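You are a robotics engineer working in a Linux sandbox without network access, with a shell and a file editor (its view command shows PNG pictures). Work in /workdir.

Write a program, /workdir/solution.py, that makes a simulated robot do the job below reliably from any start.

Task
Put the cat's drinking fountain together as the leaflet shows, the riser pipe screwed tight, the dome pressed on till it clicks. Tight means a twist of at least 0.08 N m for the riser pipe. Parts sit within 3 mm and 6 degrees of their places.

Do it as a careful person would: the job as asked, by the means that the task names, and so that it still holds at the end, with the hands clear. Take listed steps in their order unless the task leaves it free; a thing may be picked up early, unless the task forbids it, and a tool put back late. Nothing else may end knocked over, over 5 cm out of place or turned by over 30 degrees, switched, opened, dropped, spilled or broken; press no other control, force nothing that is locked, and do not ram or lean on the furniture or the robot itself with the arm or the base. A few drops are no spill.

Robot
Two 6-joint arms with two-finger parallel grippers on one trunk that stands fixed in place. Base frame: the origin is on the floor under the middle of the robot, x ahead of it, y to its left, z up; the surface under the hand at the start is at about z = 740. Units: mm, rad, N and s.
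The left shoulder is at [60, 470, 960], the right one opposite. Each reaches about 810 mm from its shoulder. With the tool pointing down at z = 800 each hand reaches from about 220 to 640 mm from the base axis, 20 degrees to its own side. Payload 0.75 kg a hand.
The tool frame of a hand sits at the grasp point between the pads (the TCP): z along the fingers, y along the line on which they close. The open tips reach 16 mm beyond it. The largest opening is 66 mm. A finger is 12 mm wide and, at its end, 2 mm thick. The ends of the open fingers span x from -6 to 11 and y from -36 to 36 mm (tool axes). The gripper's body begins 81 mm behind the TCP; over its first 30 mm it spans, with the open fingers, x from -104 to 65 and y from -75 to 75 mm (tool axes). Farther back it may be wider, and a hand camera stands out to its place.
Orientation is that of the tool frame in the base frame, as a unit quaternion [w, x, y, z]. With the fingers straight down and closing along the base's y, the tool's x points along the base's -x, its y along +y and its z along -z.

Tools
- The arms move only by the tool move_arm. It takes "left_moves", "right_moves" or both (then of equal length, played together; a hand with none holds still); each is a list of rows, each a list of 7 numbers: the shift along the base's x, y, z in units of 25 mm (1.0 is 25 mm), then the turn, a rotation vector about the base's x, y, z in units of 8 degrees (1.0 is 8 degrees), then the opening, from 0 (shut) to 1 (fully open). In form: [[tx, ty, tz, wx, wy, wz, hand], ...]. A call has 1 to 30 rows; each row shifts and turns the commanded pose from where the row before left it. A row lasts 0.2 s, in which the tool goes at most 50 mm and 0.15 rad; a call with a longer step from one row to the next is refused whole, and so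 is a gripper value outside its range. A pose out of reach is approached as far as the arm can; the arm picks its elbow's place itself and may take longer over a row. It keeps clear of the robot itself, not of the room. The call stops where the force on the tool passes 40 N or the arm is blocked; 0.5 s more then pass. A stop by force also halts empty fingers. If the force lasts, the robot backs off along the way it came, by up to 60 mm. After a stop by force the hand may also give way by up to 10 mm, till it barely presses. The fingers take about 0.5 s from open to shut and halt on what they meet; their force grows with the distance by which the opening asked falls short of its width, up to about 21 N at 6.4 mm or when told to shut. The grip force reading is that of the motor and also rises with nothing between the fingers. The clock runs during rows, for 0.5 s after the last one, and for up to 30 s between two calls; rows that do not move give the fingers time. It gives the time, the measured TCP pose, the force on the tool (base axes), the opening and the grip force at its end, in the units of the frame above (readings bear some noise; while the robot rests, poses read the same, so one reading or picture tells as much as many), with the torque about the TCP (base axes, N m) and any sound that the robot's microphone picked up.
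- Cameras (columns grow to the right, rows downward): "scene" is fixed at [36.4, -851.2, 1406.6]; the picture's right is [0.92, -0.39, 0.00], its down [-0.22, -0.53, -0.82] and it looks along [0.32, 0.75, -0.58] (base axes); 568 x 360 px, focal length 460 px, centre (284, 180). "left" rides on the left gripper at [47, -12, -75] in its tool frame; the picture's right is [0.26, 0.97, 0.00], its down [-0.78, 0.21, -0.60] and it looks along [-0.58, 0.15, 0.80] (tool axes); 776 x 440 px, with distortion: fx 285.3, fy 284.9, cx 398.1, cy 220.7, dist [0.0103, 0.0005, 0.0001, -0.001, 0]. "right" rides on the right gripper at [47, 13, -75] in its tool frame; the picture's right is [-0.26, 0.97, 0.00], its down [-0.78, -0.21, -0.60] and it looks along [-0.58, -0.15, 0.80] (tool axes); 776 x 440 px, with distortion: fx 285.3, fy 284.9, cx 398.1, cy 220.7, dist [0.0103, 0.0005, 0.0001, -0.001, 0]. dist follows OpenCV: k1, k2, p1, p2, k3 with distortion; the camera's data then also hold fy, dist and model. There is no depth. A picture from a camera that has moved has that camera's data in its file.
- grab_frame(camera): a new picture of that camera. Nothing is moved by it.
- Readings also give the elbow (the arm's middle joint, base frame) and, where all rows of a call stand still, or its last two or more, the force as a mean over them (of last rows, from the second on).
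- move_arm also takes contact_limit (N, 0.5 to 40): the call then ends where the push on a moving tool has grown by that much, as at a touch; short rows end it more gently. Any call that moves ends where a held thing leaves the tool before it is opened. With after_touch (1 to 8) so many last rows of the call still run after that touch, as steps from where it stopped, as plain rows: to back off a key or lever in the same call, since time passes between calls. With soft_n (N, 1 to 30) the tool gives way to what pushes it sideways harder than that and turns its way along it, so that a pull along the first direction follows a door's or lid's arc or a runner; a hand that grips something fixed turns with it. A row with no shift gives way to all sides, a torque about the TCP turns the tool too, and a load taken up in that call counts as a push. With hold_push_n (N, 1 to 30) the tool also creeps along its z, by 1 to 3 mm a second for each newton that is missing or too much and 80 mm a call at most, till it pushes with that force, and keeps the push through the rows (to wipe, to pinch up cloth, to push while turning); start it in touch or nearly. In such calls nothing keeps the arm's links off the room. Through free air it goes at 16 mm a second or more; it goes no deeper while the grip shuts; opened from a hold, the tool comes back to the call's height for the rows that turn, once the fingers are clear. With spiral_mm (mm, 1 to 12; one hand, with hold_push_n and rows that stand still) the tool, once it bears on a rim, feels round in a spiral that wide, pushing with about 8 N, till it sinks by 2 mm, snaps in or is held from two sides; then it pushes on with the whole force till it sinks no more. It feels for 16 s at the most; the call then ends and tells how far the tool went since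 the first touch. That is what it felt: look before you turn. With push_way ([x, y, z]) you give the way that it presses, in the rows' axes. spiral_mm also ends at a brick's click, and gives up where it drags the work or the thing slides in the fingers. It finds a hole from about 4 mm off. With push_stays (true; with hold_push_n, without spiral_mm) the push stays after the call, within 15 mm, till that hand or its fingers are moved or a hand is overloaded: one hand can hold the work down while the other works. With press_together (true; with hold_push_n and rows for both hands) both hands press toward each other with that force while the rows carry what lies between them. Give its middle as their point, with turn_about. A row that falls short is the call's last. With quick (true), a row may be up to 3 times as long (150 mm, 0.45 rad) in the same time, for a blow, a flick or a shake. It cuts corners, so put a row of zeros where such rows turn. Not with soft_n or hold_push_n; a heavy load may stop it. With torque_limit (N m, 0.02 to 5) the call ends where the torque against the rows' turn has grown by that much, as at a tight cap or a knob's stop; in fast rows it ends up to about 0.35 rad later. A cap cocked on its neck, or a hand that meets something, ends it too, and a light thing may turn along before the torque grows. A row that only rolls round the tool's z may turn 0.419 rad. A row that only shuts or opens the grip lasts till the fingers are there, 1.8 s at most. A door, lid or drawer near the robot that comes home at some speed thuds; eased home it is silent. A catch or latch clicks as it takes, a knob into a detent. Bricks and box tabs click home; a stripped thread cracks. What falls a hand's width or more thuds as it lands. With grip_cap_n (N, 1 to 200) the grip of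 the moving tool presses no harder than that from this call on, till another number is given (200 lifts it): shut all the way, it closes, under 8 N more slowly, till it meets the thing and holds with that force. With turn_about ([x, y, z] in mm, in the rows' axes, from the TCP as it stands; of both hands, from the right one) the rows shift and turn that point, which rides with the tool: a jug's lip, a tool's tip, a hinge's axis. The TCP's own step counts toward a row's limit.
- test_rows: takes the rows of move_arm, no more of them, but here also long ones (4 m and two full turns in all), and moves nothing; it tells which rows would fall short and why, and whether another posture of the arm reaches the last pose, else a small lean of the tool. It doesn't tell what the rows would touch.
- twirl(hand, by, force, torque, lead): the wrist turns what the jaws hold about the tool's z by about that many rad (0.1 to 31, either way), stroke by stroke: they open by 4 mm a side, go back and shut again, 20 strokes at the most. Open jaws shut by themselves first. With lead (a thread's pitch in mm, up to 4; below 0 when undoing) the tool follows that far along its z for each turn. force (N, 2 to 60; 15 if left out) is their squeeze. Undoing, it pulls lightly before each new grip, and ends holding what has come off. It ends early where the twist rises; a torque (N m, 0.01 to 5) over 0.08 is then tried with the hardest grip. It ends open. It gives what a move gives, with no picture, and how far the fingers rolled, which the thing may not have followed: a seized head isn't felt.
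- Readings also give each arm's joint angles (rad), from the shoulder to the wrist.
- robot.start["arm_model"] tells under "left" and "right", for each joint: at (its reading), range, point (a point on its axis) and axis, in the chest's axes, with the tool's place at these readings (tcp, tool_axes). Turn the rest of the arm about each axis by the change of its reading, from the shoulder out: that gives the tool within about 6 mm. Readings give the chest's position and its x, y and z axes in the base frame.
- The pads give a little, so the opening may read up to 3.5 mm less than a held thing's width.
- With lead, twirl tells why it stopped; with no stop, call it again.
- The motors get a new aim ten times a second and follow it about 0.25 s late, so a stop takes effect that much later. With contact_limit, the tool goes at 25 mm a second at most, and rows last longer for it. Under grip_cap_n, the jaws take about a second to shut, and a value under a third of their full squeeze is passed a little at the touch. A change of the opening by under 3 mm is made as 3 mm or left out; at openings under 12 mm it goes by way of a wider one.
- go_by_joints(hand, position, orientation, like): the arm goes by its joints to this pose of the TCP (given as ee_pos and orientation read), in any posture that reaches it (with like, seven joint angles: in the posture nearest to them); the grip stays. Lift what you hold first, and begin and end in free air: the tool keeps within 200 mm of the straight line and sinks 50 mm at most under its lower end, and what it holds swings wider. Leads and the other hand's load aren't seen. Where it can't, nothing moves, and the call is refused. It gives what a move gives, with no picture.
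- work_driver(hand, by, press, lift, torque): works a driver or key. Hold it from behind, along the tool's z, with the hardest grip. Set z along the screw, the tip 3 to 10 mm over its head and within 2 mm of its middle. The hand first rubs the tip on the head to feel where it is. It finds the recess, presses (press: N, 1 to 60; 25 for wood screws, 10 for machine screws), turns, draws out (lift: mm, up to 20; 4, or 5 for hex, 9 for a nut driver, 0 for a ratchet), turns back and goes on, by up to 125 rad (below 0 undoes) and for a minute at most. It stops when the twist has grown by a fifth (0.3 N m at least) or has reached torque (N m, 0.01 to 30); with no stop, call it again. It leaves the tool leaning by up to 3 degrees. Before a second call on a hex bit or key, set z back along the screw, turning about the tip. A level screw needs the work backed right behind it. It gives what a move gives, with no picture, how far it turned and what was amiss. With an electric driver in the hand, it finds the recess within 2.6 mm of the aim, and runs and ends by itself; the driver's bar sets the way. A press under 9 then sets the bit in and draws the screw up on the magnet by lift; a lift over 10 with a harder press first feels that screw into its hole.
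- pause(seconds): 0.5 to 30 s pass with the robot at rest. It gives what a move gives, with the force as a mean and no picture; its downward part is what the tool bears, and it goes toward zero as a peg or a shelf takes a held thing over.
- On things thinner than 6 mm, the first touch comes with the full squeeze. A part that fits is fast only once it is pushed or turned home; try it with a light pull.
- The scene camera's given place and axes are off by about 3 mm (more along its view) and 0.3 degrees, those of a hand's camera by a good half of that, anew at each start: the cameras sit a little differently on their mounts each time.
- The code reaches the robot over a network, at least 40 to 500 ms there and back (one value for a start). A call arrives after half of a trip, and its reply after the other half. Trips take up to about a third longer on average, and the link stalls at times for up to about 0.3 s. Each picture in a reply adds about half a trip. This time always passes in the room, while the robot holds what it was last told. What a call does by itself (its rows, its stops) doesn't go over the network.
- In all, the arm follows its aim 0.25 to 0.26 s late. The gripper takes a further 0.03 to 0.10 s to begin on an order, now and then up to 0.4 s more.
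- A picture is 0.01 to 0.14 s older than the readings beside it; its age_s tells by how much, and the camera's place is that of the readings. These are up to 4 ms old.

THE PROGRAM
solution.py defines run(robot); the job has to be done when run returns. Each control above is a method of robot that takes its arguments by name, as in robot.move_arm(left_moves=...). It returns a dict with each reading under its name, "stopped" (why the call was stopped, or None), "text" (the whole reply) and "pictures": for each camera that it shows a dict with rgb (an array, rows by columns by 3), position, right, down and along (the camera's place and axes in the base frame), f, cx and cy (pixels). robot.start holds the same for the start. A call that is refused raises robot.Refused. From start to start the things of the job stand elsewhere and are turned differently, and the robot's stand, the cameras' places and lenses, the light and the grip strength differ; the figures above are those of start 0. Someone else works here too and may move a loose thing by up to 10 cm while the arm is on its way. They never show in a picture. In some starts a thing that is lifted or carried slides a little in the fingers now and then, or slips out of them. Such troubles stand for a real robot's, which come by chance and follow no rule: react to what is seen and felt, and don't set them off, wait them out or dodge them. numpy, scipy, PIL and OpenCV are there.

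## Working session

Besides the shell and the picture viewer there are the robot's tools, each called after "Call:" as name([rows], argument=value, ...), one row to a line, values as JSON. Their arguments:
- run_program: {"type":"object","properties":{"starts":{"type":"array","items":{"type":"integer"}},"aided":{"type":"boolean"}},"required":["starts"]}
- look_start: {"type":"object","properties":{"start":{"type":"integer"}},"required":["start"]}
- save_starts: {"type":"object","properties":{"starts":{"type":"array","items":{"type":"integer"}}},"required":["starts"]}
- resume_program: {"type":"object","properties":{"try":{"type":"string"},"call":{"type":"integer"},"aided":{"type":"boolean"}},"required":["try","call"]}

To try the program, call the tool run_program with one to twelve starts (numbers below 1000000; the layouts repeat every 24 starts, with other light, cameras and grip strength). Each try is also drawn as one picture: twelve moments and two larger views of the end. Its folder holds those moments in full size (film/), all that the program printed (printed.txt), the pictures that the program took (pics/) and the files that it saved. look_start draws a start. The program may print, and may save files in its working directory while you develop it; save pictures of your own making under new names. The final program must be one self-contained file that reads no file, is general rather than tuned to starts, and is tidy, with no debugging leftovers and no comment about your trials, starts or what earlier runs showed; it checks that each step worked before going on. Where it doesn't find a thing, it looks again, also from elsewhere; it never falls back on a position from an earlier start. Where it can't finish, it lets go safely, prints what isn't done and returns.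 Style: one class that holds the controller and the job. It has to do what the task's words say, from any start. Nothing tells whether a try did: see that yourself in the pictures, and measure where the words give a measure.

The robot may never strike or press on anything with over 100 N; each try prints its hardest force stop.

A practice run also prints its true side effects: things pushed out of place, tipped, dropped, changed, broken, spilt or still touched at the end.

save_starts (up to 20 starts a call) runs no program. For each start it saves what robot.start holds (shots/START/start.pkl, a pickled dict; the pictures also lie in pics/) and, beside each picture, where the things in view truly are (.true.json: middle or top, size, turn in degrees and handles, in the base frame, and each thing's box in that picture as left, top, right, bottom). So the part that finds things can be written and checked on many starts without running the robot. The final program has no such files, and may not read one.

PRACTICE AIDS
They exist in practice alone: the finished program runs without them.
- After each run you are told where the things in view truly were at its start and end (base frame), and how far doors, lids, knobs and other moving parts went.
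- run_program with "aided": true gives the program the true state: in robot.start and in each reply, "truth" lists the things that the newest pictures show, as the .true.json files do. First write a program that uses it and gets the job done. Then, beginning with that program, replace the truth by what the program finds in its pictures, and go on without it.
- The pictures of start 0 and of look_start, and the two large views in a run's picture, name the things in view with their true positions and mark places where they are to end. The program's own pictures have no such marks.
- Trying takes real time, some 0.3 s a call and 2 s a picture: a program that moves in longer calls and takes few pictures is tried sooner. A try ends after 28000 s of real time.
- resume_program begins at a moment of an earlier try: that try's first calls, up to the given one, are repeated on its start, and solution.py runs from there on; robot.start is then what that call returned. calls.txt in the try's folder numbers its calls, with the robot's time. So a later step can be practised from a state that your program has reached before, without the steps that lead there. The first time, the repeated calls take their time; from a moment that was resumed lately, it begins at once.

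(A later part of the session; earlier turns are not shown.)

```bash
cd /workdir; cat src/k_class.py src/m_motion.py
```

```text
# -------------------------------------------------------------------------------------------- the job

ORDER = ('basin', 'pump', 'foam 1', 'foam 2', 'pipe', 'deck', 'filter 1', 'filter 2', 'dish', 'spacer', 'saucer', 'dome')
PARTS = ('basin', 'deck', 'dish', 'saucer', 'filter 1', 'filter 2', 'pipe', 'dome', 'foam 1', 'foam 2', 'pump', 'spacer')
TRAYS = {'tray 1': 'deck', 'tray 2': 'dish'}
FOUND_AFTER = {'tray 1': ['deck'], 'dish': ['deck'], 'tray 2': ['dish'], 'spacer': ['deck', 'dish', 'saucer'], 'dome': ['saucer']}
THINGS = PARTS + tuple(TRAYS) + ('socket',)
JOINTS, FLEX, MOUNT, DRIFT = slice(0, 6), slice(6, 12), slice(12, 18), slice(18, 24)
ARM_SPREAD = np.r_[.02, .02, .02, .05, .03, .035, 0, .0015, .0025, .01, .01, 0, 1.5, 1.5, 1.8, .003, .003, .003,
                   .5, .5, .5, .0015, .0015, .0015]
PICTURE_SPREAD = np.r_[.1, .1, .15, .0007, .0007, .0007]
SLIP_SPREAD = np.r_[.4, .25, .4, .007, .025, .007]
OUTLINE_SPREAD = np.r_[.12, .12, .25, .003, .003, .001]
MASSES = {'pump': .07, 'deck': .13, 'dish': .19}
FIRST_WEIGHT, FAR_WEIGHT = .03, .1     # what a first sighting, and a later one from afar, count for
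SAFE_HEIGHT = 925.
PITCH, TIGHT, BEARING = 1.5, .08, 2.5
PAD = np.array([3.8, 0, 10.])


def pocket(height, length, width):
    """A close fit round a part's foot, met at that height above the seat; a size of 0 says that there is play that way."""
    size = np.array([length, width])
    return Record(height=height, past=max(height - 3.5, 2.2), corner=size / 2, tilt=np.minimum(5.5 / np.maximum(size, 1), .3),
                  inset=3.2 + (length > 20), dip=3.8, back=6, play=0)


def peg(height, radius):
    """A close fit in a part's bore."""
    return Record(height=height, past=height - 2.5, corner=np.full(2, .7 * radius), tilt=np.full(2, .085),
                  inset=-1.1, dip=2.5, back=6, play=0)


def wide(height, play=2., depth=2.5, back=6):
    """A fit that is met by sight alone and passed at that depth; a part that catches is drawn back and tried aside by the play."""
    return Record(height=height, past=height - depth, inset=0, back=back, play=play)


def task(on, seats, gates, width, hold, force, yaws=(0, np.pi), leans=(0, .1, .2, .3, .4, .5, .6, -.1, -.2), give=0):
    """How a part goes in: its seats on another part, the fits on its way down, and how it is held; the first lean is the best."""
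    return Record(on=on, seats=seats, gates=gates, width=width, hold=hold, force=force, yaws=yaws, leans=leans, give=give)


ROUND = np.arange(24) * np.pi / 12
TASKS = {
    'pump': task('basin', [(0, 0, 6)], [pocket(9, 44, 36)], 36, (0, 0, 22), 200),
    'foam': task('basin', [(34.55, 0, 6), (-34.55, 0, 6)], [pocket(9, 16, 0)], 32.5, (0, 0, 21), 12, give=4.5),
    'pipe': task('pump', [(0, 0, 32.4)], [wide(9, .7, 4, 1)], 16, (0, 0, 72), 200, ROUND, (0,)),
    'deck': task('basin', [(0, 0, 42)], [wide(91), peg(80, 8.5), wide(20)], 30, (0, 0, 13), 200, ROUND),
    'filter': task('deck', [(55, 0, 4.6), (-55, 0, 4.6)], [pocket(4.2, 45, 90)], 45, (-20, 0, 14), 12,
                   (np.pi / 2, -np.pi / 2), (.26, .35, .45, .55, .18, .1, 0)),
    'dish': task('basin', [(0, 0, 56)], [wide(73), peg(61.5, 8.5), wide(6)], 29.4, (0, 0, 19), 200, ROUND),
    'spacer': task('dish', [(0, 0, 26)], [wide(51), peg(40, 9)], 27, (0, 0, 13), 15, ROUND),
    'saucer': task('spacer', [(0, 0, 22)], [wide(29), peg(18, 9)], 26.8, (0, 0, 14), 15, ROUND),
    'dome': task('pipe', [(0, 0, 85)], [wide(10)], 39.6, (0, 0, 9), 200, ROUND),
}


def shape_of(name, held=False):
    kind = name.split()[0]
    return held and SHAPES.get('held ' + kind) or SHAPES[kind]


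class Fountain:
    def __init__(self, robot):
        self.robot = robot
        self.arms = {
            hand: Record(name=hand, slot=24 * k, error=np.zeros(24), q=None, read_bias=np.zeros(6), opening=FULL_OPENING,
                         calibrated=False,
                         lead=np.c_[np.zeros(6), SLACK], lead_cov=np.array([np.diag([0, (.2 * s) ** 2]) for s in SLACK]))
            for k, hand in enumerate(HANDS)}
        self.things = {name: Record(name=name, slot=48 + 6 * k, shape=shape_of(name), task=TASKS.get(name.split()[0]),
                                    parent=None, offset=None, clarity=0., seat=None, home=None, higher=0.)
                       for k, name in enumerate(THINGS)}
        self.covariance = np.diag(np.r_[ARM_SPREAD, ARM_SPREAD, np.zeros(6 * len(THINGS))] ** 2)
        self.done, self.seen, self.clicked, self.witness = [], {}, False, None
        self.take_readings(robot.start)
        for hand, arm in self.arms.items():
            arm.mount = inverse(forward(hand, arm.q)) @ make_view(robot.start['pictures'][hand]).pose
            self.find_aim(hand)

    # ------------------------------------------------------------------------------------------ belief

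    def weight(self, hand, q):
        return weight_torque(hand, q, sum(MASSES.get(name, 0) for name, thing in self.things.items() if thing.parent == hand))

    def joint_error(self, hand, q):
        error = self.arms[hand].error
        return error[JOINTS] + error[FLEX] * (self.weight(hand, q) - USUAL_LOAD)

    def tool(self, hand):
        """Where the tool truly is."""
        arm = self.arms[hand]
        return nudged(forward(hand, arm.q + self.joint_error(hand, arm.q)), arm.error[DRIFT])

    def joints_for(self, hand, T):
        """The joint readings at which the tool truly is at T."""
        q = solve_joints(hand, nudged(T, -self.arms[hand].error[DRIFT]))
        return q - self.joint_error(hand, q - self.arms[hand].error[JOINTS])

    def note_joints(self, hand, q):
        """Takes new joint angles; what was learnt of the error at the old ones fades with the way gone."""
        arm = self.arms[hand]
        if arm.q is not None:
            kept = np.exp(-np.linalg.norm((q - arm.q) * [1, 1, .6, .6, .4, .3]) / .5)
            own = arm.slot + np.arange(24)[DRIFT]
            arm.error[DRIFT] *= kept
            self.covariance[own] *= kept
            self.covariance[:, own] *= kept
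            self.covariance[own, own] += (1 - kept ** 2) * ARM_SPREAD[DRIFT] ** 2
        arm.q = q

    def where(self, name):
        if name is None or name in HANDS:
            return self.tool(name) if name else np.eye(4)
        return self.where(self.things[name].parent) @ self.things[name].offset

    def sensitivity(self, name, point):
        """The twist, at a point, of a tool or thing per change of the belief."""
        rates = np.zeros((6, len(self.covariance)))
        if name in HANDS:
            arm = self.arms[name]
            J = jacobian(name, arm.q + self.joint_error(name, arm.q))
            rates[:, arm.slot:arm.slot + 24] = np.c_[J, J * (self.weight(name, arm.q) - USUAL_LOAD), np.zeros((6, 6)), np.eye(6)]
        elif name:
            thing = self.things[name]
            rates = self.sensitivity(thing.parent, self.where(name)[:3, 3])
            rates[:, thing.slot:thing.slot + 6] = in_axes(self.where(thing.parent))
        return carry_over(point - self.where(name)[:3, 3]) @ rates

    def attach(self, name, parent, T, spread):
        """Believes afresh that a thing is at T, and that it goes along with parent: a hand, a thing or None."""
        thing = self.things[name]
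        own = thing.slot + np.arange(6)
        base = self.where(parent)
        axes = in_axes(base)
        thing.parent, thing.offset, thing.shape = parent, inverse(base) @ T, shape_of(name, parent in HANDS)
        self.covariance[own] = self.covariance[:, own] = 0
        self.covariance[np.ix_(own, own)] = axes.T @ np.diag(np.square(spread)) @ axes

    def loosen(self, name, spread):
        """Allows for a thing's having moved; what is held moves about the pads, in the tool's axes."""
        thing = self.things[name]
        own = thing.slot + np.arange(6)
        rates = carry_over(thing.offset[:3, 3] - PAD) if thing.parent in HANDS else in_axes(self.where(thing.parent)).T
        self.covariance[np.ix_(own, own)] += rates @ np.diag(np.square(spread)) @ rates.T

    def forget(self, name):
        thing = self.things[name]
        thing.parent, thing.offset, thing.shape, thing.clarity = None, None, shape_of(name), 0.

    def known(self, name):
        thing = self.things[name]
        return thing.offset is not None and (thing.parent not in self.things or self.known(thing.parent))

    def fingers(self, hand):
        return [(FINGERS[side], self.tool(hand) @ pose((0, side * self.arms[hand].gap / 2, 0))) for side in (1, -1)]

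    # ------------------------------------------------------------------------------------------ seeing

    def take_view(self, hand, picture=None):
        arm = self.arms[hand]
        view = make_view(picture or self.robot.grab_frame(camera=hand)['pictures'][hand])
        q = solve_joints(hand, view.pose @ inverse(arm.mount))
        arm.read_bias += .5 * (q - arm.read - arm.read_bias)
        self.note_joints(hand, q)
        view.hand, view.pose = hand, self.camera(hand)
        rows, columns = view.rgb.shape[:2]
        pixels = np.stack(np.meshgrid(np.arange(2, columns, 4), np.arange(2, rows, 4)), -1).reshape(-1, 2)
        far = np.c_[(pixels - view.centre) / view.focal, np.ones(len(pixels))] * 200
        free = in_sight(view, view.pose, far, [(shape, T, 3.) for shape, T in self.fingers(hand)])
        view.free = cv2.resize(np.float32(free).reshape(-1, len(range(2, columns, 4))), (columns, rows))
        return view

    def camera(self, hand):
        arm = self.arms[hand]
        return self.tool(hand) @ nudged(arm.mount, arm.error[MOUNT])

    def camera_sensitivity(self, hand):
        rates = self.sensitivity(hand, self.camera(hand)[:3, 3])
        rates[:, self.arms[hand].slot + np.arange(24)[MOUNT]] = in_axes(self.tool(hand))
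        return rates

    def screens(self, but=()):
        """All that may hide something, with the margins to keep from it."""
        return ([(shape, T, 2.5) for hand in HANDS for shape, T in self.fingers(hand)]
                + [(thing.shape, self.where(name), 1.) for name, thing in self.things.items()
                   if self.known(name) and name not in but and name not in TRAYS])

    def match(self, view, shapes, poses, rates, screens, starts=None, **options):
        """Fits shapes whose poses depend on the belief by these rates; changes nothing."""
        view.pose = self.camera(view.hand)
        rates = np.vstack([self.camera_sensitivity(view.hand)] + rates)
        covariance = rates @ self.covariance @ rates.T + np.diag(np.r_[PICTURE_SPREAD, np.tile(OUTLINE_SPREAD, len(shapes))] ** 2)
        if starts is None:
            starts = []
            for k, (shape, T) in enumerate(zip(shapes, poses), 1):
                relative = np.zeros((6, len(covariance)))
                relative[:, :6], relative[:, 6 * k:6 * k + 6] = -carry_over(T[:3, 3] - view.pose[:3, 3]), np.eye(6)
                spread = np.sqrt(np.diag(relative @ covariance @ relative.T))
                pixel = np.linalg.norm(T[:3, 3] - view.pose[:3, 3]) / view.focal[0]
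                span = 3 * spread[:3].max()
                starts.append(align(view, shape, T, span, min(3 * spread[5], np.pi / 2)) if span > 7 * pixel else T)
        result = fit(view, shapes, poses, starts, covariance, screens, **options)
        result.rates, result.covariance = rates, covariance
        result.sought = [start is not T for start, T in zip(starts, poses)]
        return result

    def match_things(self, view, names, starts=None, shapes=None):
        poses = [self.where(name) for name in names]
        return self.match(view, shapes or [self.things[name].shape for name in names], poses,
                          [self.sensitivity(name, T[:3, 3]) for name, T in zip(names, poses)], self.screens(names), starts)

    def absorb(self, view, result, weight=1.):
        """Corrects the belief by a match."""
        link = self.covariance @ result.rates.T
        gain = weight * link @ np.linalg.inv(np.eye(len(result.matrix)) + weight * result.matrix @ result.covariance)
        change = gain @ result.vector
        self.covariance -= gain @ result.matrix @ link.T
        self.covariance = (self.covariance + self.covariance.T) / 2
        for arm in self.arms.values():
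            arm.error += change[arm.slot:arm.slot + 24]
        for thing in self.things.values():
            if thing.offset is not None:
                thing.offset = nudged(thing.offset, change[thing.slot:thing.slot + 6])
        view.pose = self.camera(view.hand)

    def shown(self, view, name, but=()):
        """How many points of a thing's outline the picture should show, and what share of all they are."""
        T = self.where(name)
        points = outline(view, self.things[name].shape, T, 4.)[0]
        count = in_sight(view, T, points, self.screens([name, *but])).sum()
        return count, count / max(len(points), 1)

    def calibrate_camera(self, view):
        """Tells from the open fingers how the camera sits on its hand."""
        shapes, poses = map(list, zip(*self.fingers(view.hand)))
        rates = [self.sensitivity(view.hand, T[:3, 3]) for T in poses]
        result = self.match(view, shapes, poses, rates, [], poses, reaches=(16, 10, 6, 3.5, 2))
        if min(score.share for score in result.scores) > .75 and result.surprise < 40:
            self.absorb(view, result)
            return True
        return False

    def is_landmark(self, view, name):
        """Whether a thing is seen from near and steep enough to go by; the pipe gives way to a part held on it."""
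        ray, held = view.pose[:3, 3] - self.where(name)[:3, 3], self.held_by(view.hand)
        if name == 'pipe' and held and self.things[held].shape.bore:
            if (np.abs(self.where(held)[:3, 3] - self.where(name)[:3, 3]) < (10, 10, 80)).all():
                return False
        return np.linalg.norm(ray) < min(520, 2.2 * ray[2])

    def observe(self, view, wanted=None, weight=1.):
        """Corrects the belief by the things that the picture shows as expected; tells which these are."""
        names = [name for name in PARTS if self.known(name) and self.shown(view, name)[0] >= 16
                 and (name == wanted or self.is_landmark(view, name))]
        while names:
            result = self.match_things(view, names)
            shares = [score.share * (score.count >= 12) - (.5 + .16 * sought if name == 'basin' else .7)
                      for name, score, sought in zip(names, result.scores, result.sought)]
            if min(shares) >= 0:
                self.absorb(view, result, weight)
                self.seen = {name: score.share for name, score in zip(names, result.scores)}
                return names
            del names[int(np.argmin(shares))]
        self.seen = {}
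        return names

    def ground(self, name, x, y):
        """The height of what a loose thing stands on, and the doubt about it."""
        if name == 'basin' or name in TRAYS:
            return TABLE, .1
        if name in TRAYS.values():
            return TABLE + 4, .3
        trays = [transform(inverse(self.where(tray)), (x, y, TABLE)) for tray in TRAYS if self.known(tray)]
        if any((np.abs(point) < SHAPES['tray'].high).all() for point in trays):
            return TABLE + 4, .3
        return (TABLE, .3) if len(trays) == 2 else (TABLE + 2, 2)

    def detect(self, view, name):
        """Seeks a thing that stands anywhere in the picture; an earlier sighting that was clearer stands."""
        if not all(map(self.known, FOUND_AFTER.get(name, ()))):
            return
        thing = self.things[name]
        shape = Record(**{**vars(thing.shape), 'curves': thing.shape.plain})
        earlier, thing.offset = (thing.offset, self.covariance.copy()), None
        if name in TRAYS:
            places, span = [self.where(TRAYS[name])[:2, 3]], 100
        else:
            places, span = blobs(view, shape, self.screens(), 3), shape.mark[4]
        rates = self.camera_sensitivity(view.hand)[2]
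        best, zoom = None, .045 * (np.sqrt(rates @ self.covariance @ rates) * shape.radius > 300)
        for x, y in places:
            start = align(view, shape, upright(x, y, self.ground(name, x, y)[0]), span, np.pi / 2, zoom)
            height, doubt = self.ground(name, *start[:2, 3])
            T = drawn_in(view, start, (height - start[2, 3]) / (view.pose[2, 3] - start[2, 3]))
            spread = [30, 30, doubt, .002, .002, .3]
            self.attach(name, None, T, spread)
            result = self.match_things(view, [name], [start], [shape])
            score, visible = result.scores[0], self.shown(view, name, self.done)[1]
            clarity = (score.share - .6) * np.sqrt(score.count)
            enough = visible > .45 and score.share > 1 - .45 * visible if name in TRAYS else visible > .6 and score.share > .7
            if enough and score.count >= 16 and result.surprise < 30 and clarity > thing.clarity:
                thing.clarity, best = clarity, (T, spread, result)
        thing.offset, self.covariance = earlier
        if best:
            self.attach(name, None, *best[:2])
            self.absorb(view, best[2], FIRST_WEIGHT)

    def sight(self, hand, name):
        """Takes a picture and tells whether it shows a thing, allowing for its having shifted a little."""
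        view = self.take_view(hand)
        if name in self.observe(view, name):
            return True
        if not self.known(name) or self.shown(view, name)[0] < 16:
            return False
        before, trials = self.covariance, []
        for size, least in ((0, .38 if name == 'basin' else .48), (3, .6), (10, .66)):
            tipping = .01 * size * (self.things[name].parent is not None)
            self.covariance = before.copy()
            self.loosen(name, size * SLIP_SPREAD if self.things[name].parent in HANDS
                        else [size, size, 50 * tipping, tipping, tipping, .02 * size])
            result = self.match_things(view, [name])
            trials.append((result.scores[0].share * (result.scores[0].count >= 12) - least, self.covariance, result))
        merit, covariance, result = max(trials, key=lambda trial: trial[0])
        self.covariance = covariance if merit >= 0 else before
        if merit >= 0:
            self.absorb(view, result)
            self.seen[name] = result.scores[0].share
        return merit >= 0
    # ------------------------------------------------------------------------------------------ motion

    def take_readings(self, reply):
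        self.reply = reply
        self.clicked |= bool(re.search('heard:.*(snap|click)', reply['text']))
        for hand, arm in self.arms.items():
            q = np.array(reply[hand + '_joint angles'])[[0, 1, 3, 4, 5, 6]] * JOINT_SIGNS[hand]
            J, miss = jacobian(hand, q)[:3], reply[hand + '_ee_pos'] - forward(hand, q)[:3, 3]
            arm.read = q + J.T @ np.linalg.solve(J @ J.T + 1e4 * np.eye(3), miss)
            arm.gap = reply[hand + '_finger_gap']
            self.note_joints(hand, arm.read + arm.read_bias)

    def find_aim(self, hand):
        """Tells from the motors' torque where the robot holds the command, which some calls move."""
        arm = self.arms[hand]
        _, axes, points = chain(hand, arm.q)
        torque = (np.cross(axes, points[3] - points) @ self.reply[hand + '_contact_force'] / 1000
                  + axes @ self.reply[hand + '_wrist_torque'])
        arm.aim = forward(hand, arm.q - SAG * self.weight(hand, arm.q) - COMPLIANCE * torque)
        arm.lead[:, 0] = 0
        arm.lead_cov[:, 0, :] = arm.lead_cov[:, :, 0] = 0
        arm.lead_cov[:, 0, 0] = .004 ** 2

    def drive(self, hand, path, free=True, push=(0, 0, 0), **options):
        """Plays joint waypoints, each led by what its joints need to overcome weight and friction and to push."""
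        arm = self.arms[hand]
        start = arm.q.copy()
        steps = np.diff(np.vstack([start, path]), axis=0)
        ways = np.sign(steps) * np.clip(np.abs(steps).sum(0) / .003, 0, 1)
        rows = []
        pushes = np.vstack([np.zeros(3), np.broadcast_to(push, (len(path), 3))]) / 1000
        for q, way, force in zip(np.vstack([start, path]), np.vstack([ways[:1], ways]), pushes):
            lead = arm.lead[:, 0] + way * arm.lead[:, 1] + COMPLIANCE * (force @ jacobian(hand, q)[:3])
            aim = forward(hand, q - SAG * self.weight(hand, q) + lead)
            twist = difference(aim, arm.aim)
            parts = int(max(np.linalg.norm(twist[:3]) / 49, np.linalg.norm(twist[3:]) / .148)) + 1
            rows += [[*(twist[:3] / 25 / parts), *(np.degrees(twist[3:]) / 8 / parts), arm.opening / FULL_OPENING]] * parts
            arm.aim = aim
        for first in range(0, len(rows), 30):
            self.take_readings(self.robot.move_arm(**{hand + '_moves': rows[first:first + 30]}, **options))
            stopped = self.reply['stopped'] or 'out of reach' in self.reply['text']
            if stopped:
                self.find_aim(hand)
            self.check_hold(hand)
            if stopped:
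                return False
        if free and np.abs(path[-1] - arm.q).max() > .022:
            self.find_aim(hand)
        elif free:
            self.learn_lead(hand, ways[-1], path[-1] - arm.q, arm.q - start)
        return True

    def held_by(self, hand):
        return next((name for name, thing in self.things.items() if thing.parent == hand), None)

    def check_hold(self, hand):
        name = self.held_by(hand)
        if name and (self.arms[hand].gap < .6 * self.things[name].task.width or 'left the' in (self.reply['stopped'] or '')):
            raise InterruptedError(f'the {name} slipped out of the fingers')

    def learn_lead(self, hand, way, miss, moved):
        """Filters each joint's steady offset and its slack from how far it ended short."""
        arm = self.arms[hand]
        arm.lead_cov += np.diag([1, .1]) * (.0005 ** 2 + .002 ** 2 * np.linalg.norm(moved))
        for j in range(6):
            slipped = np.sign(way[j] if abs(way[j]) == 1 else moved[j] * (abs(moved[j]) > .002))
            if slipped:
                h = np.array([1, slipped])
                gain = arm.lead_cov[j] @ h / (h @ arm.lead_cov[j] @ h + SCATTER[j] ** 2 + (.01 * moved[j]) ** 2)
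                arm.lead[j] += gain * np.clip(miss[j] + (way[j] - slipped) * arm.lead[j, 1], -.01, .01)
                arm.lead_cov[j] -= np.outer(gain, h @ arm.lead_cov[j])
        arm.lead[:, 1] = np.clip(arm.lead[:, 1], .4 * SLACK, 2 * SLACK)

    def line(self, hand, start, goal, step):
        """Joint waypoints of a straight move that eases out and keeps the wrist's roll within its range."""
        rolls = [self.joints_for(hand, T)[5] for T in (start, goal)]
        ends = [T @ pose(rotation=rot_z(-roll)) for T, roll in zip((start, goal), rolls)]
        twist, roll = difference(ends[1], ends[0]), rolls[1] - rolls[0]
        turn = np.linalg.norm(twist[3:] + roll * goal[:3, 2])
        count = int(max(np.linalg.norm(twist[:3]) / step, turn / min(.13, step / 150))) + 1
        shares = np.r_[np.arange(1, count), count - .5, count - .2, count] / count
        return [self.joints_for(hand, nudged(ends[0], s * twist) @ pose(rotation=rot_z(rolls[0] + s * roll))) for s in shares]

    def move(self, hand, *goals, step=35., **options):
        """Takes the true tool through these poses; step is the way per row."""
        path = []
        for start, goal in zip((self.tool(hand),) + goals, goals):
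            path += self.line(hand, start, goal, step)
        return self.drive(hand, path, **options)

    def settle(self, hand, goal):
        """Goes to a pose in free air, and again till it is met closely."""
        for _ in range(3):
            if not self.move(hand, goal, step=6):
                return False
            if np.abs(difference(self.tool(hand), goal)[:3]).max() < 1.3:
                break
        return True

    def grip(self, hand, opening, force=200):
        self.arms[hand].opening = opening
        self.take_readings(self.robot.move_arm(**{hand + '_moves': [[0] * 6 + [opening / FULL_OPENING]]}, grip_cap_n=force))

    def travel(self, hand, goal, height=SAFE_HEIGHT):
        """Goes to a pose by way of a safe height, with the other hand out of the way."""
        for other in HANDS:
            if other != hand and SIDE[other] * self.tool(other)[1, 3] < 340:
                self.park(other)
        return self.move(hand, *self.route(hand, goal, height))

    def park(self, hand):
        self.move(hand, *self.route(hand, pointing_down((290, 400 * SIDE[hand], 990)), SAFE_HEIGHT))

    def route(self, hand, goal, height):
        ends = self.tool(hand), goal
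        return [within_reach(hand, raised(T, height - T[2, 3])) for T in ends if T[2, 3] < height] + [goal]

    def reaches(self, hand, T, margin=0.):
        """Whether the joints allow a pose and it keeps the hand off the robot's base."""
        q = self.joints_for(hand, T)
        corners = transform(forward(hand, q), HAND_CORNERS)
        return ((q > JOINT_LOW + margin).all() and (q < JOINT_HIGH - margin).all()
                and ((corners[:, 0] > BASE_FRONT + 8) | (corners[:, 2] > BASE_TOP)).all())

    def room(self, T, opening, but):
        """How far the fingers of a tool at T stay from the things around."""
        points = transform(T, finger_skin(opening))
        return min([distance_to(thing.shape, self.where(name), points) for name, thing in self.things.items()
                    if self.known(name) and name not in but
                    and np.linalg.norm(self.where(name)[:2, 3] - T[:2, 3]) < thing.shape.radius + 80], default=50)
```

```bash
cd /workdir; cat src/a_geometry.py src/p_job.py src/z_run.py; cat dev.py; cat e1.py; cat build.py
```

```text
"""Assembles the cat's drinking fountain with two soft arms and their hand cameras.

The arms' readings are off by millimetres and degrees, so the program keeps one Gaussian belief over
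the arms' errors and the parts' poses and corrects it with every picture, by fitting outlines of the parts.
"""
import re
from itertools import product, takewhile
from types import SimpleNamespace as Record

import cv2
import numpy as np
from scipy.spatial import ConvexHull
from scipy.spatial.transform import Rotation

HANDS = ('left', 'right')
SIDE = {'left': 1, 'right': -1}
TABLE = 740.
FULL_OPENING = 66.
TIP = 16.


# ---------------------------------------------------------------------------------------------- poses

def rot(vector):
    return Rotation.from_rotvec(vector).as_matrix()


def rotvec(matrix):
    return Rotation.from_matrix(matrix).as_rotvec()


def rot_y(a):
    return np.array([[np.cos(a), 0, np.sin(a)], [0, 1, 0], [-np.sin(a), 0, np.cos(a)]])


def rot_z(a):
    return np.array([[np.cos(a), -np.sin(a), 0], [np.sin(a), np.cos(a), 0], [0, 0, 1]])


def pose(position=(0, 0, 0), rotation=np.eye(3)):
    T = np.eye(4)
    T[:3, :3], T[:3, 3] = rotation, position
    return T


def upright(x, y, z, yaw=0.):
    return pose((x, y, z), rot_z(yaw))


def pointing_down(position, yaw=0., lean=0.):
    """A tool pose whose camera looks along yaw; lean swings the fingers that way."""
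    return pose(position, rot_z(yaw) @ rot_y(np.pi - lean))


def inverse(T):
    return pose(-T[:3, :3].T @ T[:3, 3], T[:3, :3].T)


def transform(T, points):
    return np.asarray(points, float) @ T[:3, :3].T + T[:3, 3]


def nudged(T, twist):
    """T shifted, and turned about its own origin."""
    return pose(T[:3, 3] + twist[:3], rot(twist[3:]) @ T[:3, :3])


def difference(A, B):
    """The twist that takes B to A."""
    return np.r_[A[:3, 3] - B[:3, 3], rotvec(A[:3, :3] @ B[:3, :3].T)]


def between(A, B, step):
    """Poses from A on to B, at most a step apart."""
    twist = difference(B, A)
    count = int(np.linalg.norm(twist * [1, 1, 1, 100, 100, 100]) / step) + 1
    return [nudged(A, twist * k / count) for k in range(1, count + 1)]


def raised(T, height):
    return pose((0, 0, height)) @ T


def yaw_of(T):
    return np.arctan2(T[1, 0], T[0, 0])


def tilt_of(T):
    return np.arccos(np.clip(T[2, 2], -1, 1))


def carry_over(lever):
    """Maps a twist to the same motion told at a point that far away."""
    x, y, z = lever
    M = np.eye(6)
    M[:3, 3:] = [[0, z, -y], [-z, 0, x], [y, -x, 0]]
    return M


def in_axes(T):
    return np.kron(np.eye(2), T[:3, :3])


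# ----------------------------------------------------------------------------------------------- arms

UPPER_ARM, FOREARM, HAND = np.array([59.55, 0, 300.]), 300., 199.8
JOINT_SIGNS = {'left': np.array([-1, 1, 1, -1, 1, -1.]), 'right': np.ones(6)}
JOINT_LOW = np.array([-2.9, -1.7, .62, -1.5, .3, -2.9])
JOINT_HIGH = np.array([2.9, 1.15, 2.7, 1.5, 2.1, 2.9])
SAG = np.array([0, 2.3, 1.8, 7, 7, 0]) / 1000               # rad per N m of weight
COMPLIANCE = np.array([9, 9.5, 10, 7, 25, 73]) / 1000       # rad per N m in the force readings
SLACK = np.array([4.5, 12, 9, 2.7, 2.4, 6.5]) / 1000        # lead of the command at which a joint slips
SCATTER = np.array([2.5, 3, 5, 3, 4, 4]) / 1000             # how far from its aim a joint comes to rest
BASE_FRONT, BASE_TOP = 180., 835.
HAND_CORNERS = np.array([(x, y * side, z) for side in (1, -1) for x, y, z in (
    (-6, 36, 16), (11, 36, 16), (-30, 52, -25), (24, 52, -25), (-35, 59, -45), (28, 59, -45), (65, 35, -60))])
USUAL_LOAD = np.array([0, 7.5, 3.8, 0, 0, 0])


def shoulder(hand):
    return np.array([60., 470. * SIDE[hand], 960.])


def chain(hand, q):
    """The tool's pose, the joints' axes and a point on each axis."""
    R1 = rot_z(q[0])
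    R2 = R1 @ rot_y(q[1])
    R3 = R2 @ rot_y(q[2])
    R4 = R3 @ rot_z(q[3])
    R5 = R4 @ rot_y(q[4])
    elbow = shoulder(hand) + R2 @ UPPER_ARM
    wrist = elbow + R3[:, 2] * FOREARM
    axes = np.array([R1[:, 2], R1[:, 1], R2[:, 1], R3[:, 2], R4[:, 1], R5[:, 2]])
    points = np.array([shoulder(hand), shoulder(hand), elbow, wrist, wrist, wrist])
    return pose(wrist + R5[:, 2] * HAND, R5 @ rot_z(q[5])), axes, points


def forward(hand, q):
    return chain(hand, q)[0]


def jacobian(hand, q):
    T, axes, points = chain(hand, q)
    return np.vstack([np.cross(axes, T[:3, 3] - points).T, axes.T])


def solve_joints(hand, T):
    """Joint angles with the elbow up; out of reach, the arm is stretched toward the pose."""
    d = T[:3, 3] - T[:3, 2] * HAND - shoulder(hand)
    upper, crook = np.linalg.norm(UPPER_ARM), np.arctan2(UPPER_ARM[0], UPPER_ARM[2])
    bend = np.arccos(np.clip((d @ d - upper ** 2 - FOREARM ** 2) / (2 * upper * FOREARM), -1, 1))
    waist = np.arctan2(d[1], d[0])
    pitch = np.arctan2(np.hypot(*d[:2]), d[2]) - np.arctan2(FOREARM * np.sin(bend), upper + FOREARM * np.cos(bend))
    M = (rot_z(waist) @ rot_y(pitch + bend)).T @ T[:3, :3]
    return np.array([waist, pitch - crook, bend + crook,
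                     np.arctan2(M[1, 2], M[0, 2]), tilt_of(M), np.arctan2(M[2, 1], -M[2, 0])])


def within_reach(hand, T, reach=580.):
    """The pose, drawn level toward the shoulder as far as need be."""
    d = T[:3, 3] - T[:3, 2] * HAND - shoulder(hand)
    share = min(1, np.sqrt(reach ** 2 - d[2] ** 2) / np.hypot(*d[:2]))
    return pose((*(share - 1) * d[:2], 0)) @ T


def weight_torque(hand, q, load=0.):
    """What the weights of the arm and of a load in kg put on each joint, in N m."""
    T, axes, points = chain(hand, q)
    masses = ((.8, .3 * points[0] + .7 * points[2], 2), (.85, .45 * points[2] + .55 * points[3], 4),
              (.9, transform(T, (-10, 0, 85 - HAND)), 6), (load, T[:3, 3], 6))
    torque = np.zeros(6)
    for mass, centre, carriers in masses:
        lever = centre - points
        torque += .0098 * mass * (lever[:, 0] * axes[:, 1] - lever[:, 1] * axes[:, 0]) * (np.arange(6) < carriers)
    return torque
    # ----------------------------------------------------------------------------------------- finding

    def search(self, view, wanted):
        """Seeks the wanted things in a picture; a sighting stays in doubt till a second picture bears it out."""
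        arm = self.arms[view.hand]
        if arm.gap > 60 and not arm.calibrated:
            arm.calibrated = self.calibrate_camera(view)
        for name in self.observe(view, weight=FAR_WEIGHT):
            self.things[name].clarity = np.inf
        doubtful = [name for name in wanted if self.things[name].clarity < np.inf]
        for name in doubtful:
            if self.known(name) and name in PARTS and self.shown(view, name)[1] > .8 and self.is_landmark(view, name):
                self.forget(name)
        for name in sorted(doubtful, key=self.known):
            self.detect(view, name)

    def survey(self, wanted, thorough=False):
        """Looks over the table, from more and more places, till the wanted things are found."""
        first = [(300, 270, 1000, .26, -.25, FULL_OPENING), (370, 270, 1000, .26, 0, 0), (490, 270, 990, .26, 0, 0),
                 (380, 90, 980, .6, -.15, FULL_OPENING)]
        more = [(240, 270, 1000, .26, 0, 0), (530, 270, 1000, .26, .17, 0), (330, 430, 980, 0, -.25, FULL_OPENING),
                (450, 400, 930, 0, -.1, FULL_OPENING), (430, 180, 930, .4, -.1, FULL_OPENING), (260, 60, 960, 1, -.2, FULL_OPENING)]
        for places in (first, more):
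            for hand in HANDS:
                for x, y, z, yaw, lean, opening in places:
                    if all(map(self.known, wanted)) and not (thorough and places is first):
                        return True
                    self.arms[hand].opening = opening
                    self.travel(hand, within_reach(hand, pointing_down((x, y * SIDE[hand], z), -yaw * SIDE[hand], lean)))
                    self.search(self.take_view(hand), wanted)
        return all(map(self.known, wanted))

    def find(self, name):
        if not self.known(name) and not self.survey([name]):
            raise RuntimeError(f"I can't find the {name}")

    def approach(self, name, plan):
        """Brings a hand over a loose part as plan(name) says, and follows the part if it has been moved."""
        for _ in range(5):
            self.find(name)
            way = plan(name)
            hand, expected = way.hand, self.where(name)
            self.arms[hand].opening = FULL_OPENING
            self.travel(hand, raised(expected @ way.grip, 45))
            self.loosen(name, [1, 1, 0, 0, 0, .01])
            if self.sight(hand, name):
                change = difference(self.where(name), expected)
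                if np.linalg.norm(change[:2]) < 12 and (abs(change[5]) < .15 or self.things[name].shape.is_round):
                    return way
            else:
                self.travel(hand, within_reach(hand, pose((0, 0, 170)) @ expected @ way.grip))
                self.forget(name)
                self.search(self.take_view(hand), [name])
        raise RuntimeError(f"I can't get a good look at the {name}")

    def take_hold(self, name, way, width, force):
        """Goes down onto a part and shuts the fingers; tells whether it is between them."""
        hand = way.hand
        self.arms[hand].opening = way.opening
        self.move(hand, raised(self.where(name) @ way.grip, 14), step=15)
        self.loosen(name, [.5, .5, 0, 0, 0, .005])
        if not (self.sight(hand, name) and self.settle(hand, self.where(name) @ way.grip)):
            return False
        self.grip(hand, 0, force)
        return -5 < self.arms[hand].gap - width < 2

    def let_go(self, hand, opening, height=45):
        self.grip(hand, opening)
        self.move(hand, within_reach(hand, raised(self.tool(hand), height), 592), step=12)

    # ------------------------------------------------------------------------------------------- basin

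    def basin_clearance(self, T):
        """How far the basin at T would be from the trays, the loose parts and the robot's base."""
        rim = transform(T, BASIN_RIM)
        gaps = [distance_to(thing.shape, self.where(name), rim) - (0 if name in TRAYS else 10)
                for name, thing in self.things.items()
                if self.known(name) and name != 'basin' and self.where(name)[2, 3] < TABLE + 3]
        return min(gaps + [rim[:, 0].min() - BASE_FRONT])

    def strain(self, T):
        """By how much the arms would be overstretched, or cramped by their base, in fitting the parts to a basin at T."""
        reaches = [np.linalg.norm(T[:3, 3] + (0, 0, 370) - shoulder(hand)) for hand in HANDS]
        filters = [hand for hand in HANDS if SIDE[hand] * self.where('deck')[1, 3] > 0]
        reaches += [min(np.linalg.norm(transform(T, (x, y, 280)) - shoulder(hand)) for y in (90, -90) for hand in filters)
                    for x in (55, -55)]
        return max(max(reaches) - 575, 290 + 15 * abs(T[0, 0]) - T[0, 3])

    def plan_drag(self, name):
        """A spot for the basin, a free way there, and the hold on its wall that gets it farthest along that way."""
        start = self.where(name)
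        spots = [upright(x, y, TABLE, yaw_of(start) + turn)
                 for x, y, turn in product(range(295, 350, 10), range(-50, 61, 10), np.arange(-4, 5) * .2)]
        spots = [(max(self.strain(T), -20) + 15 * abs(difference(T, start)[5]), T) for T in spots]
        spots = [(cost + 1.5 * max(0, 18 - self.basin_clearance(T)), T) for cost, T in sorted(spots, key=lambda s: s[0])[:250]]
        routes = []
        for cost, spot in sorted(spots, key=lambda s: s[0])[:6]:
            for share, aside in product((.6, .9), (0, 20, -20, 40, -40)):
                via = nudged(start, share * difference(spot, start) + [0, aside, 0, 0, 0, 0])
                path = between(start, via, 20) + between(via, spot, 20)
                routes.append((cost + .1 * abs(aside) + 2 * max(0, 12 - min(map(self.basin_clearance, path[1:]))), path))
        path, holds = min(routes, key=lambda r: r[0])[1], []
        pull = path[-1][:2, 3] - start[:2, 3]
        pull /= np.linalg.norm(pull) + 1e-9
        for hand, wall, along, sense, lean in product(HANDS, range(4), (0, 20, -20, 40, -40), (0, np.pi), np.arange(0, .7, .1)):
            grip = upright(0, 0, 0, wall * np.pi / 2) @ pointing_down((along, 98.7 if wall % 2 else 73.7, 54), sense, lean) @ pose(-PAD)
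            if self.reaches(hand, start @ grip, .05) and self.reaches(hand, raised(start @ grip, 45), .02):
                way = list(takewhile(lambda T: self.reaches(hand, T @ grip, .03), path))
                lever = (start @ grip)[:2, 3] - start[:2, 3]
                if way:
                    cost = (abs(lever[0] * pull[1] - lever[1] * pull[0]) + 15 * (lever @ pull < 0) + 60 * lean
                            + .5 * np.linalg.norm(way[-1][:2, 3] - path[-1][:2, 3]) + 40 * (len(way) < min(3, len(path))))
                    holds.append((cost, Record(hand=hand, grip=grip, opening=36, path=way)))
        if not holds:
            raise RuntimeError("I can't reach the basin")
        return min(holds, key=lambda h: h[0])[1]

    def drag(self, way):
        """Slides the held basin along a way, pulling as hard as its friction takes."""
        hand, path = way.hand, way.path
        held = inverse(self.where('basin')) @ self.tool(hand)
        for pull in (6., 8.):
            poses = [self.tool(hand)] + [T @ held for T in path]
            poses = poses[:1] + [T for A, B in zip(poses, poses[1:]) for T in between(A, B, 10)]
            steps = np.diff([T[:3, 3] for T in poses], axis=0) * [1, 1, 0]
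            pushes = pull * steps / (np.linalg.norm(steps, axis=1)[:, None] + 1e-9)
            if not self.drive(hand, [self.joints_for(hand, T) for T in poses[1:]], free=False, push=pushes):
                break
            path = path[-1:]
            if np.linalg.norm(difference(self.tool(hand), poses[-1])[:2]) < 7:
                break
        T = self.tool(hand) @ inverse(held)
        self.attach('basin', None, upright(*T[:2, 3], TABLE, yaw_of(T)), [10, 10, .1, .002, .002, .15])

    def draw_basin_near(self):
        """Slides the basin to where both hands can work in it from above."""
        for tolerance in (0, 5, 8, 12, 15, 15):
            if self.strain(self.where('basin')) < tolerance:
                return
            way = self.approach('basin', self.plan_drag)
            hand = way.hand
            if self.take_hold('basin', way, 2.5, 200):
                self.drag(way)
            self.let_go(hand, 30)
            self.arms[hand].opening = FULL_OPENING
            self.travel(hand, within_reach(hand, pointing_down((*self.where('basin')[:2, 3], 900), -SIDE[hand], -.2)))
            if not self.sight(hand, 'basin'):
                self.forget('basin')
                if not self.survey(['basin']):
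                    break
        raise RuntimeError("I can't draw the basin near")


    def work(self):
        self.survey(('basin', 'deck', 'dish', *TRAYS) + PARTS[3:], thorough=True)
        self.find('basin')
        self.find('deck')
        self.draw_basin_near()
        self.done.append('basin')
        for name in ORDER[1:]:
            self.install(name)
            self.done.append(name)

    def clear_hands(self):
        """Sets down what is still held and lifts the open hands away from the work."""
        for hand in HANDS:
            try:
                if self.held_by(hand):
                    self.put_back(hand, self.held_by(hand))
                self.grip(hand, FULL_OPENING)
                self.park(hand)
            except (InterruptedError, self.robot.Refused) as trouble:
                print(trouble)

    def run(self):
        try:
            self.work()
        except Exception as trouble:
            print(trouble)
        self.clear_hands()
        undone = [name for name in ORDER if name not in self.done]
        print('Not done: ' + ', '.join(undone) if undone else 'The fountain is put together.')


def run(robot):
    Fountain(robot).run()

# ------------------------------------------------------------------------------------ development only
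import pickle, time, traceback, os
np.set_printoptions(precision=1, suppress=True, linewidth=200)
NAMES={'fountain basin':'basin','water pump':'pump','foam block':'foam','filter deck':'deck','carbon filter':'filter','drinking dish':'dish','spacer':'spacer','cascade saucer':'saucer','riser pipe':'pipe','bubbler dome':'dome'}
def tw(t): return np.r_[t[:3], np.degrees(t[3:])]
def overlay(f, view, sc=1):
    im=cv2.resize(view.rgb.astype(np.uint8),None,fx=sc,fy=sc,interpolation=cv2.INTER_CUBIC); view.pose=f.camera(view.hand)
    for n in f.things:
        if not f.known(n): continue
        s,T=f.things[n].shape,f.where(n)
        P,_,m,w,_=find_edges(view,s,T,f.screens([n]),2.5); uv=project(view,transform(inverse(view.pose)@T,P))
        for u,mm,ww in zip(uv,m,w): cv2.circle(im,tuple(np.round(((u+.5)*sc-.5)*8).astype(int)),7,(0,255,0) if ww>.2 and np.linalg.norm(u-mm)<1.2 else (255,0,0),-1,cv2.LINE_AA,3)
    return im
class Tap:
    def __init__(s, robot, n=0): s.r=robot; s.start=robot.start; s.n=n; s.log=[]; s.Refused=robot.Refused; s.truth=None; s.before=None
    def __getattr__(s, name):
        def call(**k):
            if s.before: s.before()
            r=getattr(s.r,name)(**k); s.n+=1
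            e=dict(r); e['pictures']={c:{a:b for a,b in p.items() if a!='rgb'} for c,p in r.get('pictures',{}).items()}
            s.log.append((s.n,name,k,e))
            if name=='grab_frame' and 'truth' in r: s.truth=r['truth']
            extra=[l for l in r.get('text','').split('\n') if l and not l.startswith(('stops so far','left_','right_','left joints','right joints','chest','clock','truth'))]
            if name!='grab_frame' and (extra or r.get('stopped')): print(f'   [{s.n}] {name}',r.get('stopped'),extra)
            return r
        return call
class Dev(Fountain):
    pending=None; last=None; quiet=False
    def flush(s):
        if s.pending:
            n,v=s.pending; s.pending=None; os.makedirs('ov',exist_ok=True); im=overlay(s,v)
            cv2.putText(im,str(n),(5,430),0,.7,(255,255,0),2); cv2.imwrite(f'ov/{n:03d}.jpg',im[...,::-1],[1,92])
    def take_view(s,hand,picture=None):
        v=super().take_view(hand,picture); s.pending=s.robot.n,v; os.makedirs('st',exist_ok=True); s.dump(f'st/{s.robot.n:03d}.pkl'); return v
    def dump(s,fn):
        d={k:v for k,v in s.__dict__.items() if k not in('robot','pending','last','reply','quiet')}
        d['things']={n:Record(**{k:v for k,v in t.__dict__.items() if k not in('shape','task')}) for n,t in s.things.items()}
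        pickle.dump(d,open(fn,'wb'))
    def match(s,*a,**k): s.last=super().match(*a,**k); return s.last
    def match_things(s,view,names,starts=None,shapes=None):
        r=super().match_things(view,names,starts,shapes); r.names=list(names)
        if VERBOSE and starts is None: print('        try',[(n,c.count,round(float(c.share),2)) for n,c in zip(names,r.scores)],round(r.surprise))
        elif VERBOSE and r.scores[0].share>.5: print('        cand',names,r.poses[0][:2,3],r.scores[0].count,round(float(r.scores[0].share),2),round(r.surprise),round(s.shown(view,names[0])[1],2))
        return r
    def absorb(s,view,r,*a):
        if not s.quiet: print(f'   [{s.robot.n}] {view.hand} saw',' '.join(f'{n}:{c.count}/{c.share:.2f}' for n,c in zip(getattr(r,'names',['f','f']),r.scores)),'S',round(r.surprise),'cam',tw(difference(r.camera,view.pose)))
        super().absorb(view,r,*a)
    def sight(s,hand,name):
        ok=super().sight(hand,name)
        if not ok: print(f'   [{s.robot.n}] NOT SEEN',name)
        return ok
    def drive(s,hand,path,*a,**k):
        ok=super().drive(hand,path,*a,**k); arm=s.arms[hand]
        if not s.quiet: print(f'   [{s.robot.n}] {hand} at',s.tool(hand)[:3,3],'miss',tw(difference(forward(hand,arm.q),forward(hand,path[-1]))),'gap',arm.gap,'F',s.reply[hand+'_contact_force'],'t',s.reply['clock'],'' if ok else 'STOPPED'); return ok
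    def grip(s,hand,opening,*a,**k):
        super().grip(hand,opening,*a,**k); print(f'   [{s.robot.n}] {hand} grip',opening,'gap',s.arms[hand].gap,s.reply[hand+'_grip_force'])
    def offset_from_seat(s,name):
        m=super().offset_from_seat(name)
        if not s.quiet: print(f'      {name} off seat',tw(m))
        return m
    def plan_grip(s,name):
        w=super().plan_grip(name); print('   plan',name,w.hand,'cost',round(w.cost),'lean',round(np.pi-tilt_of(w.grip),2),'seat',w.seat[:3,3],round(yaw_of(w.seat),2),'room',round(s.room(s.where(name)@w.grip,w.opening,[name]),1),round(s.room(s.where(s.things[name].task.on)@w.seat@w.grip,s.things[name].task.width+6,[name]),1)); return w
    def tuck(s,hand,name,gate,attempt): print('    tuck',name,gate.height,attempt); return super().tuck(hand,name,gate,attempt)
    def press(s,hand,name): s.checkpoint('press'); return super().press(hand,name)
    def twist(s,*a):
        q=s.quiet; s.quiet=True; t=super().twist(*a); s.quiet=q; print(f'      [{s.robot.n}] twist',np.round(a[2][-1],2),round(t,3)); return t
    def compare(s):
        for n in ORDER[:len(s.done)+1][-3:]:
            ts=[t for t in s.robot.truth or [] if NAMES.get(t['name'])==n.split()[0]]
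            if s.known(n) and ts:
                T=s.where(n); t=min(ts,key=lambda t:np.hypot(*(T[:2,3]-t['centre'][:2])))
                if np.hypot(*(T[:2,3]-t['centre'][:2]))<60: print('      truth',n,t['centre'],t['foot_top_z'],t['yaw'],t['tilt'],'err',T[:3,3]-[*t['centre'][:2],t['foot_top_z'][0]],round((np.degrees(yaw_of(T))-t['yaw']+90)%180-90,1))
    def checkpoint(s,tag):
        s.flush(); s.compare(); print(f'=== {tag} at call {s.robot.n}, t {s.reply["clock"]}')
        s.dump(f'state_{s.robot.n}.pkl')
    def draw_basin_near(s): s.checkpoint('basin'); super().draw_basin_near()
    def put(s,hand,name):
        s.checkpoint('put '+name)
        if STOP=='put '+name: raise SystemExit
        if EXP: return experiment(s,hand,name)
        return super().put(hand,name)
    def pick(s,name): return s.things[name].parent if s.things[name].parent in HANDS else super().pick(name)
    def work(s):
        try:
            if not RESUME: return super().work()
            if not s.done: s.draw_basin_near(); s.done.append('basin')
            for name in ORDER[len(s.done):]: s.install(name); s.done.append(name)
        except RuntimeError: raise
        except Exception: traceback.print_exc(file=__import__('sys').stdout); raise
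    def install(s,name):
        s.checkpoint(name)
        if name==STOP: raise SystemExit
        super().install(name)
def run(robot):
    import sys; real=sys.stdout; sys.stdout=open('log.txt','w',buffering=1)
    if RESUME:
        f=Dev.__new__(Dev); f.__dict__.update(pickle.load(open(RESUME[0],'rb'))); f.robot=Tap(robot,RESUME[1]); f.reply=robot.start; f.clicked=False; f.witness=getattr(f,'witness',None)
        if f.known('pump') and f.things['pump'].parent and not f.done: f.done=['basin']
        for n,t in f.things.items(): t.shape=shape_of(n,t.parent in HANDS); t.task=TASKS.get(n.split()[0]); t.higher=getattr(t,'higher',0)
    else: f=Dev(Tap(robot))
    f.robot.before=f.flush
    try: f.run()
    except SystemExit: pass
    except Exception: traceback.print_exc(file=__import__('sys').stdout)
    f.checkpoint('end')
    for a in f.arms.values(): print(a.error*np.r_[[1000]*12,1,1,1,[1000]*3,1,1,1,[1000]*3],(a.lead*1000).T.ravel())
    st=dict(robot.start); st['pictures']={c:{a:b for a,b in p.items() if a!='rgb'} for c,p in st.get('pictures',{}).items()}
    pickle.dump((st,f.robot.log),open('log.pkl','wb'))
    sys.stdout=real; print('done up to',f.done[-1:])
def experiment(s,hand,name):
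    if 'foam' not in name: return Fountain.put(s,hand,name)
    th=s.things[name]; gate=th.task.gates[0]; seat=th.seat.copy()
    s.travel(hand, s.holding(name, gate.height + 20)); s.watch(hand,name); s.quiet=True
    for dx in (-3,3,-2,2,-1,1):
        th.seat=pose((dx*np.sign(seat[0,3]),0,0))@seat
        s.tuck(hand,name,gate,0); s.move(hand, s.holding(name, max(gate.past - 6, -3)), step=3, free=False); th.seat=seat; s.watch(hand,name)
        m=s.offset_from_seat(name); P=s.where(name)[:2,3]
        t=min([t for t in s.robot.truth if t['name']=='foam block'],key=lambda t:np.hypot(*(np.array(t['centre'][:2])-P)))
        print('EXP',name,dx,'h',t['centre'][2]-761,'tilt',t['tilt'],'belief',tw(m),s.arms[hand].gap)
        s.move(hand, raised(s.tool(hand), 20), step=4, free=False); s.watch(hand,name)
    s.quiet=False
    return Fountain.put(s,hand,name)
import glob,sys,argparse
a=argparse.ArgumentParser(); a.add_argument('-r',nargs=2); a.add_argument('-s'); a.add_argument('-e'); a.add_argument('-v',action='store_true'); a.add_argument('-f',action='store_true'); a=a.parse_args()
src=''.join(open(f).read() for f in sorted(glob.glob('/workdir/src/*.py')))
if not a.f:
    res=(sorted(glob.glob(f'/workdir/runs/{a.r[0]}*/state_{a.r[1]}.pkl'),key=len)[0],int(a.r[1])) if a.r else None
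    src+=f'\nRESUME={res!r}; STOP={a.s!r}; VERBOSE={a.v}; EXP={a.e!r}\n'+open('/workdir/dev.py').read()+(open(a.e).read() if a.e else '')
compile(src,'s','exec'); open('/workdir/solution.py','w').write(src)
```

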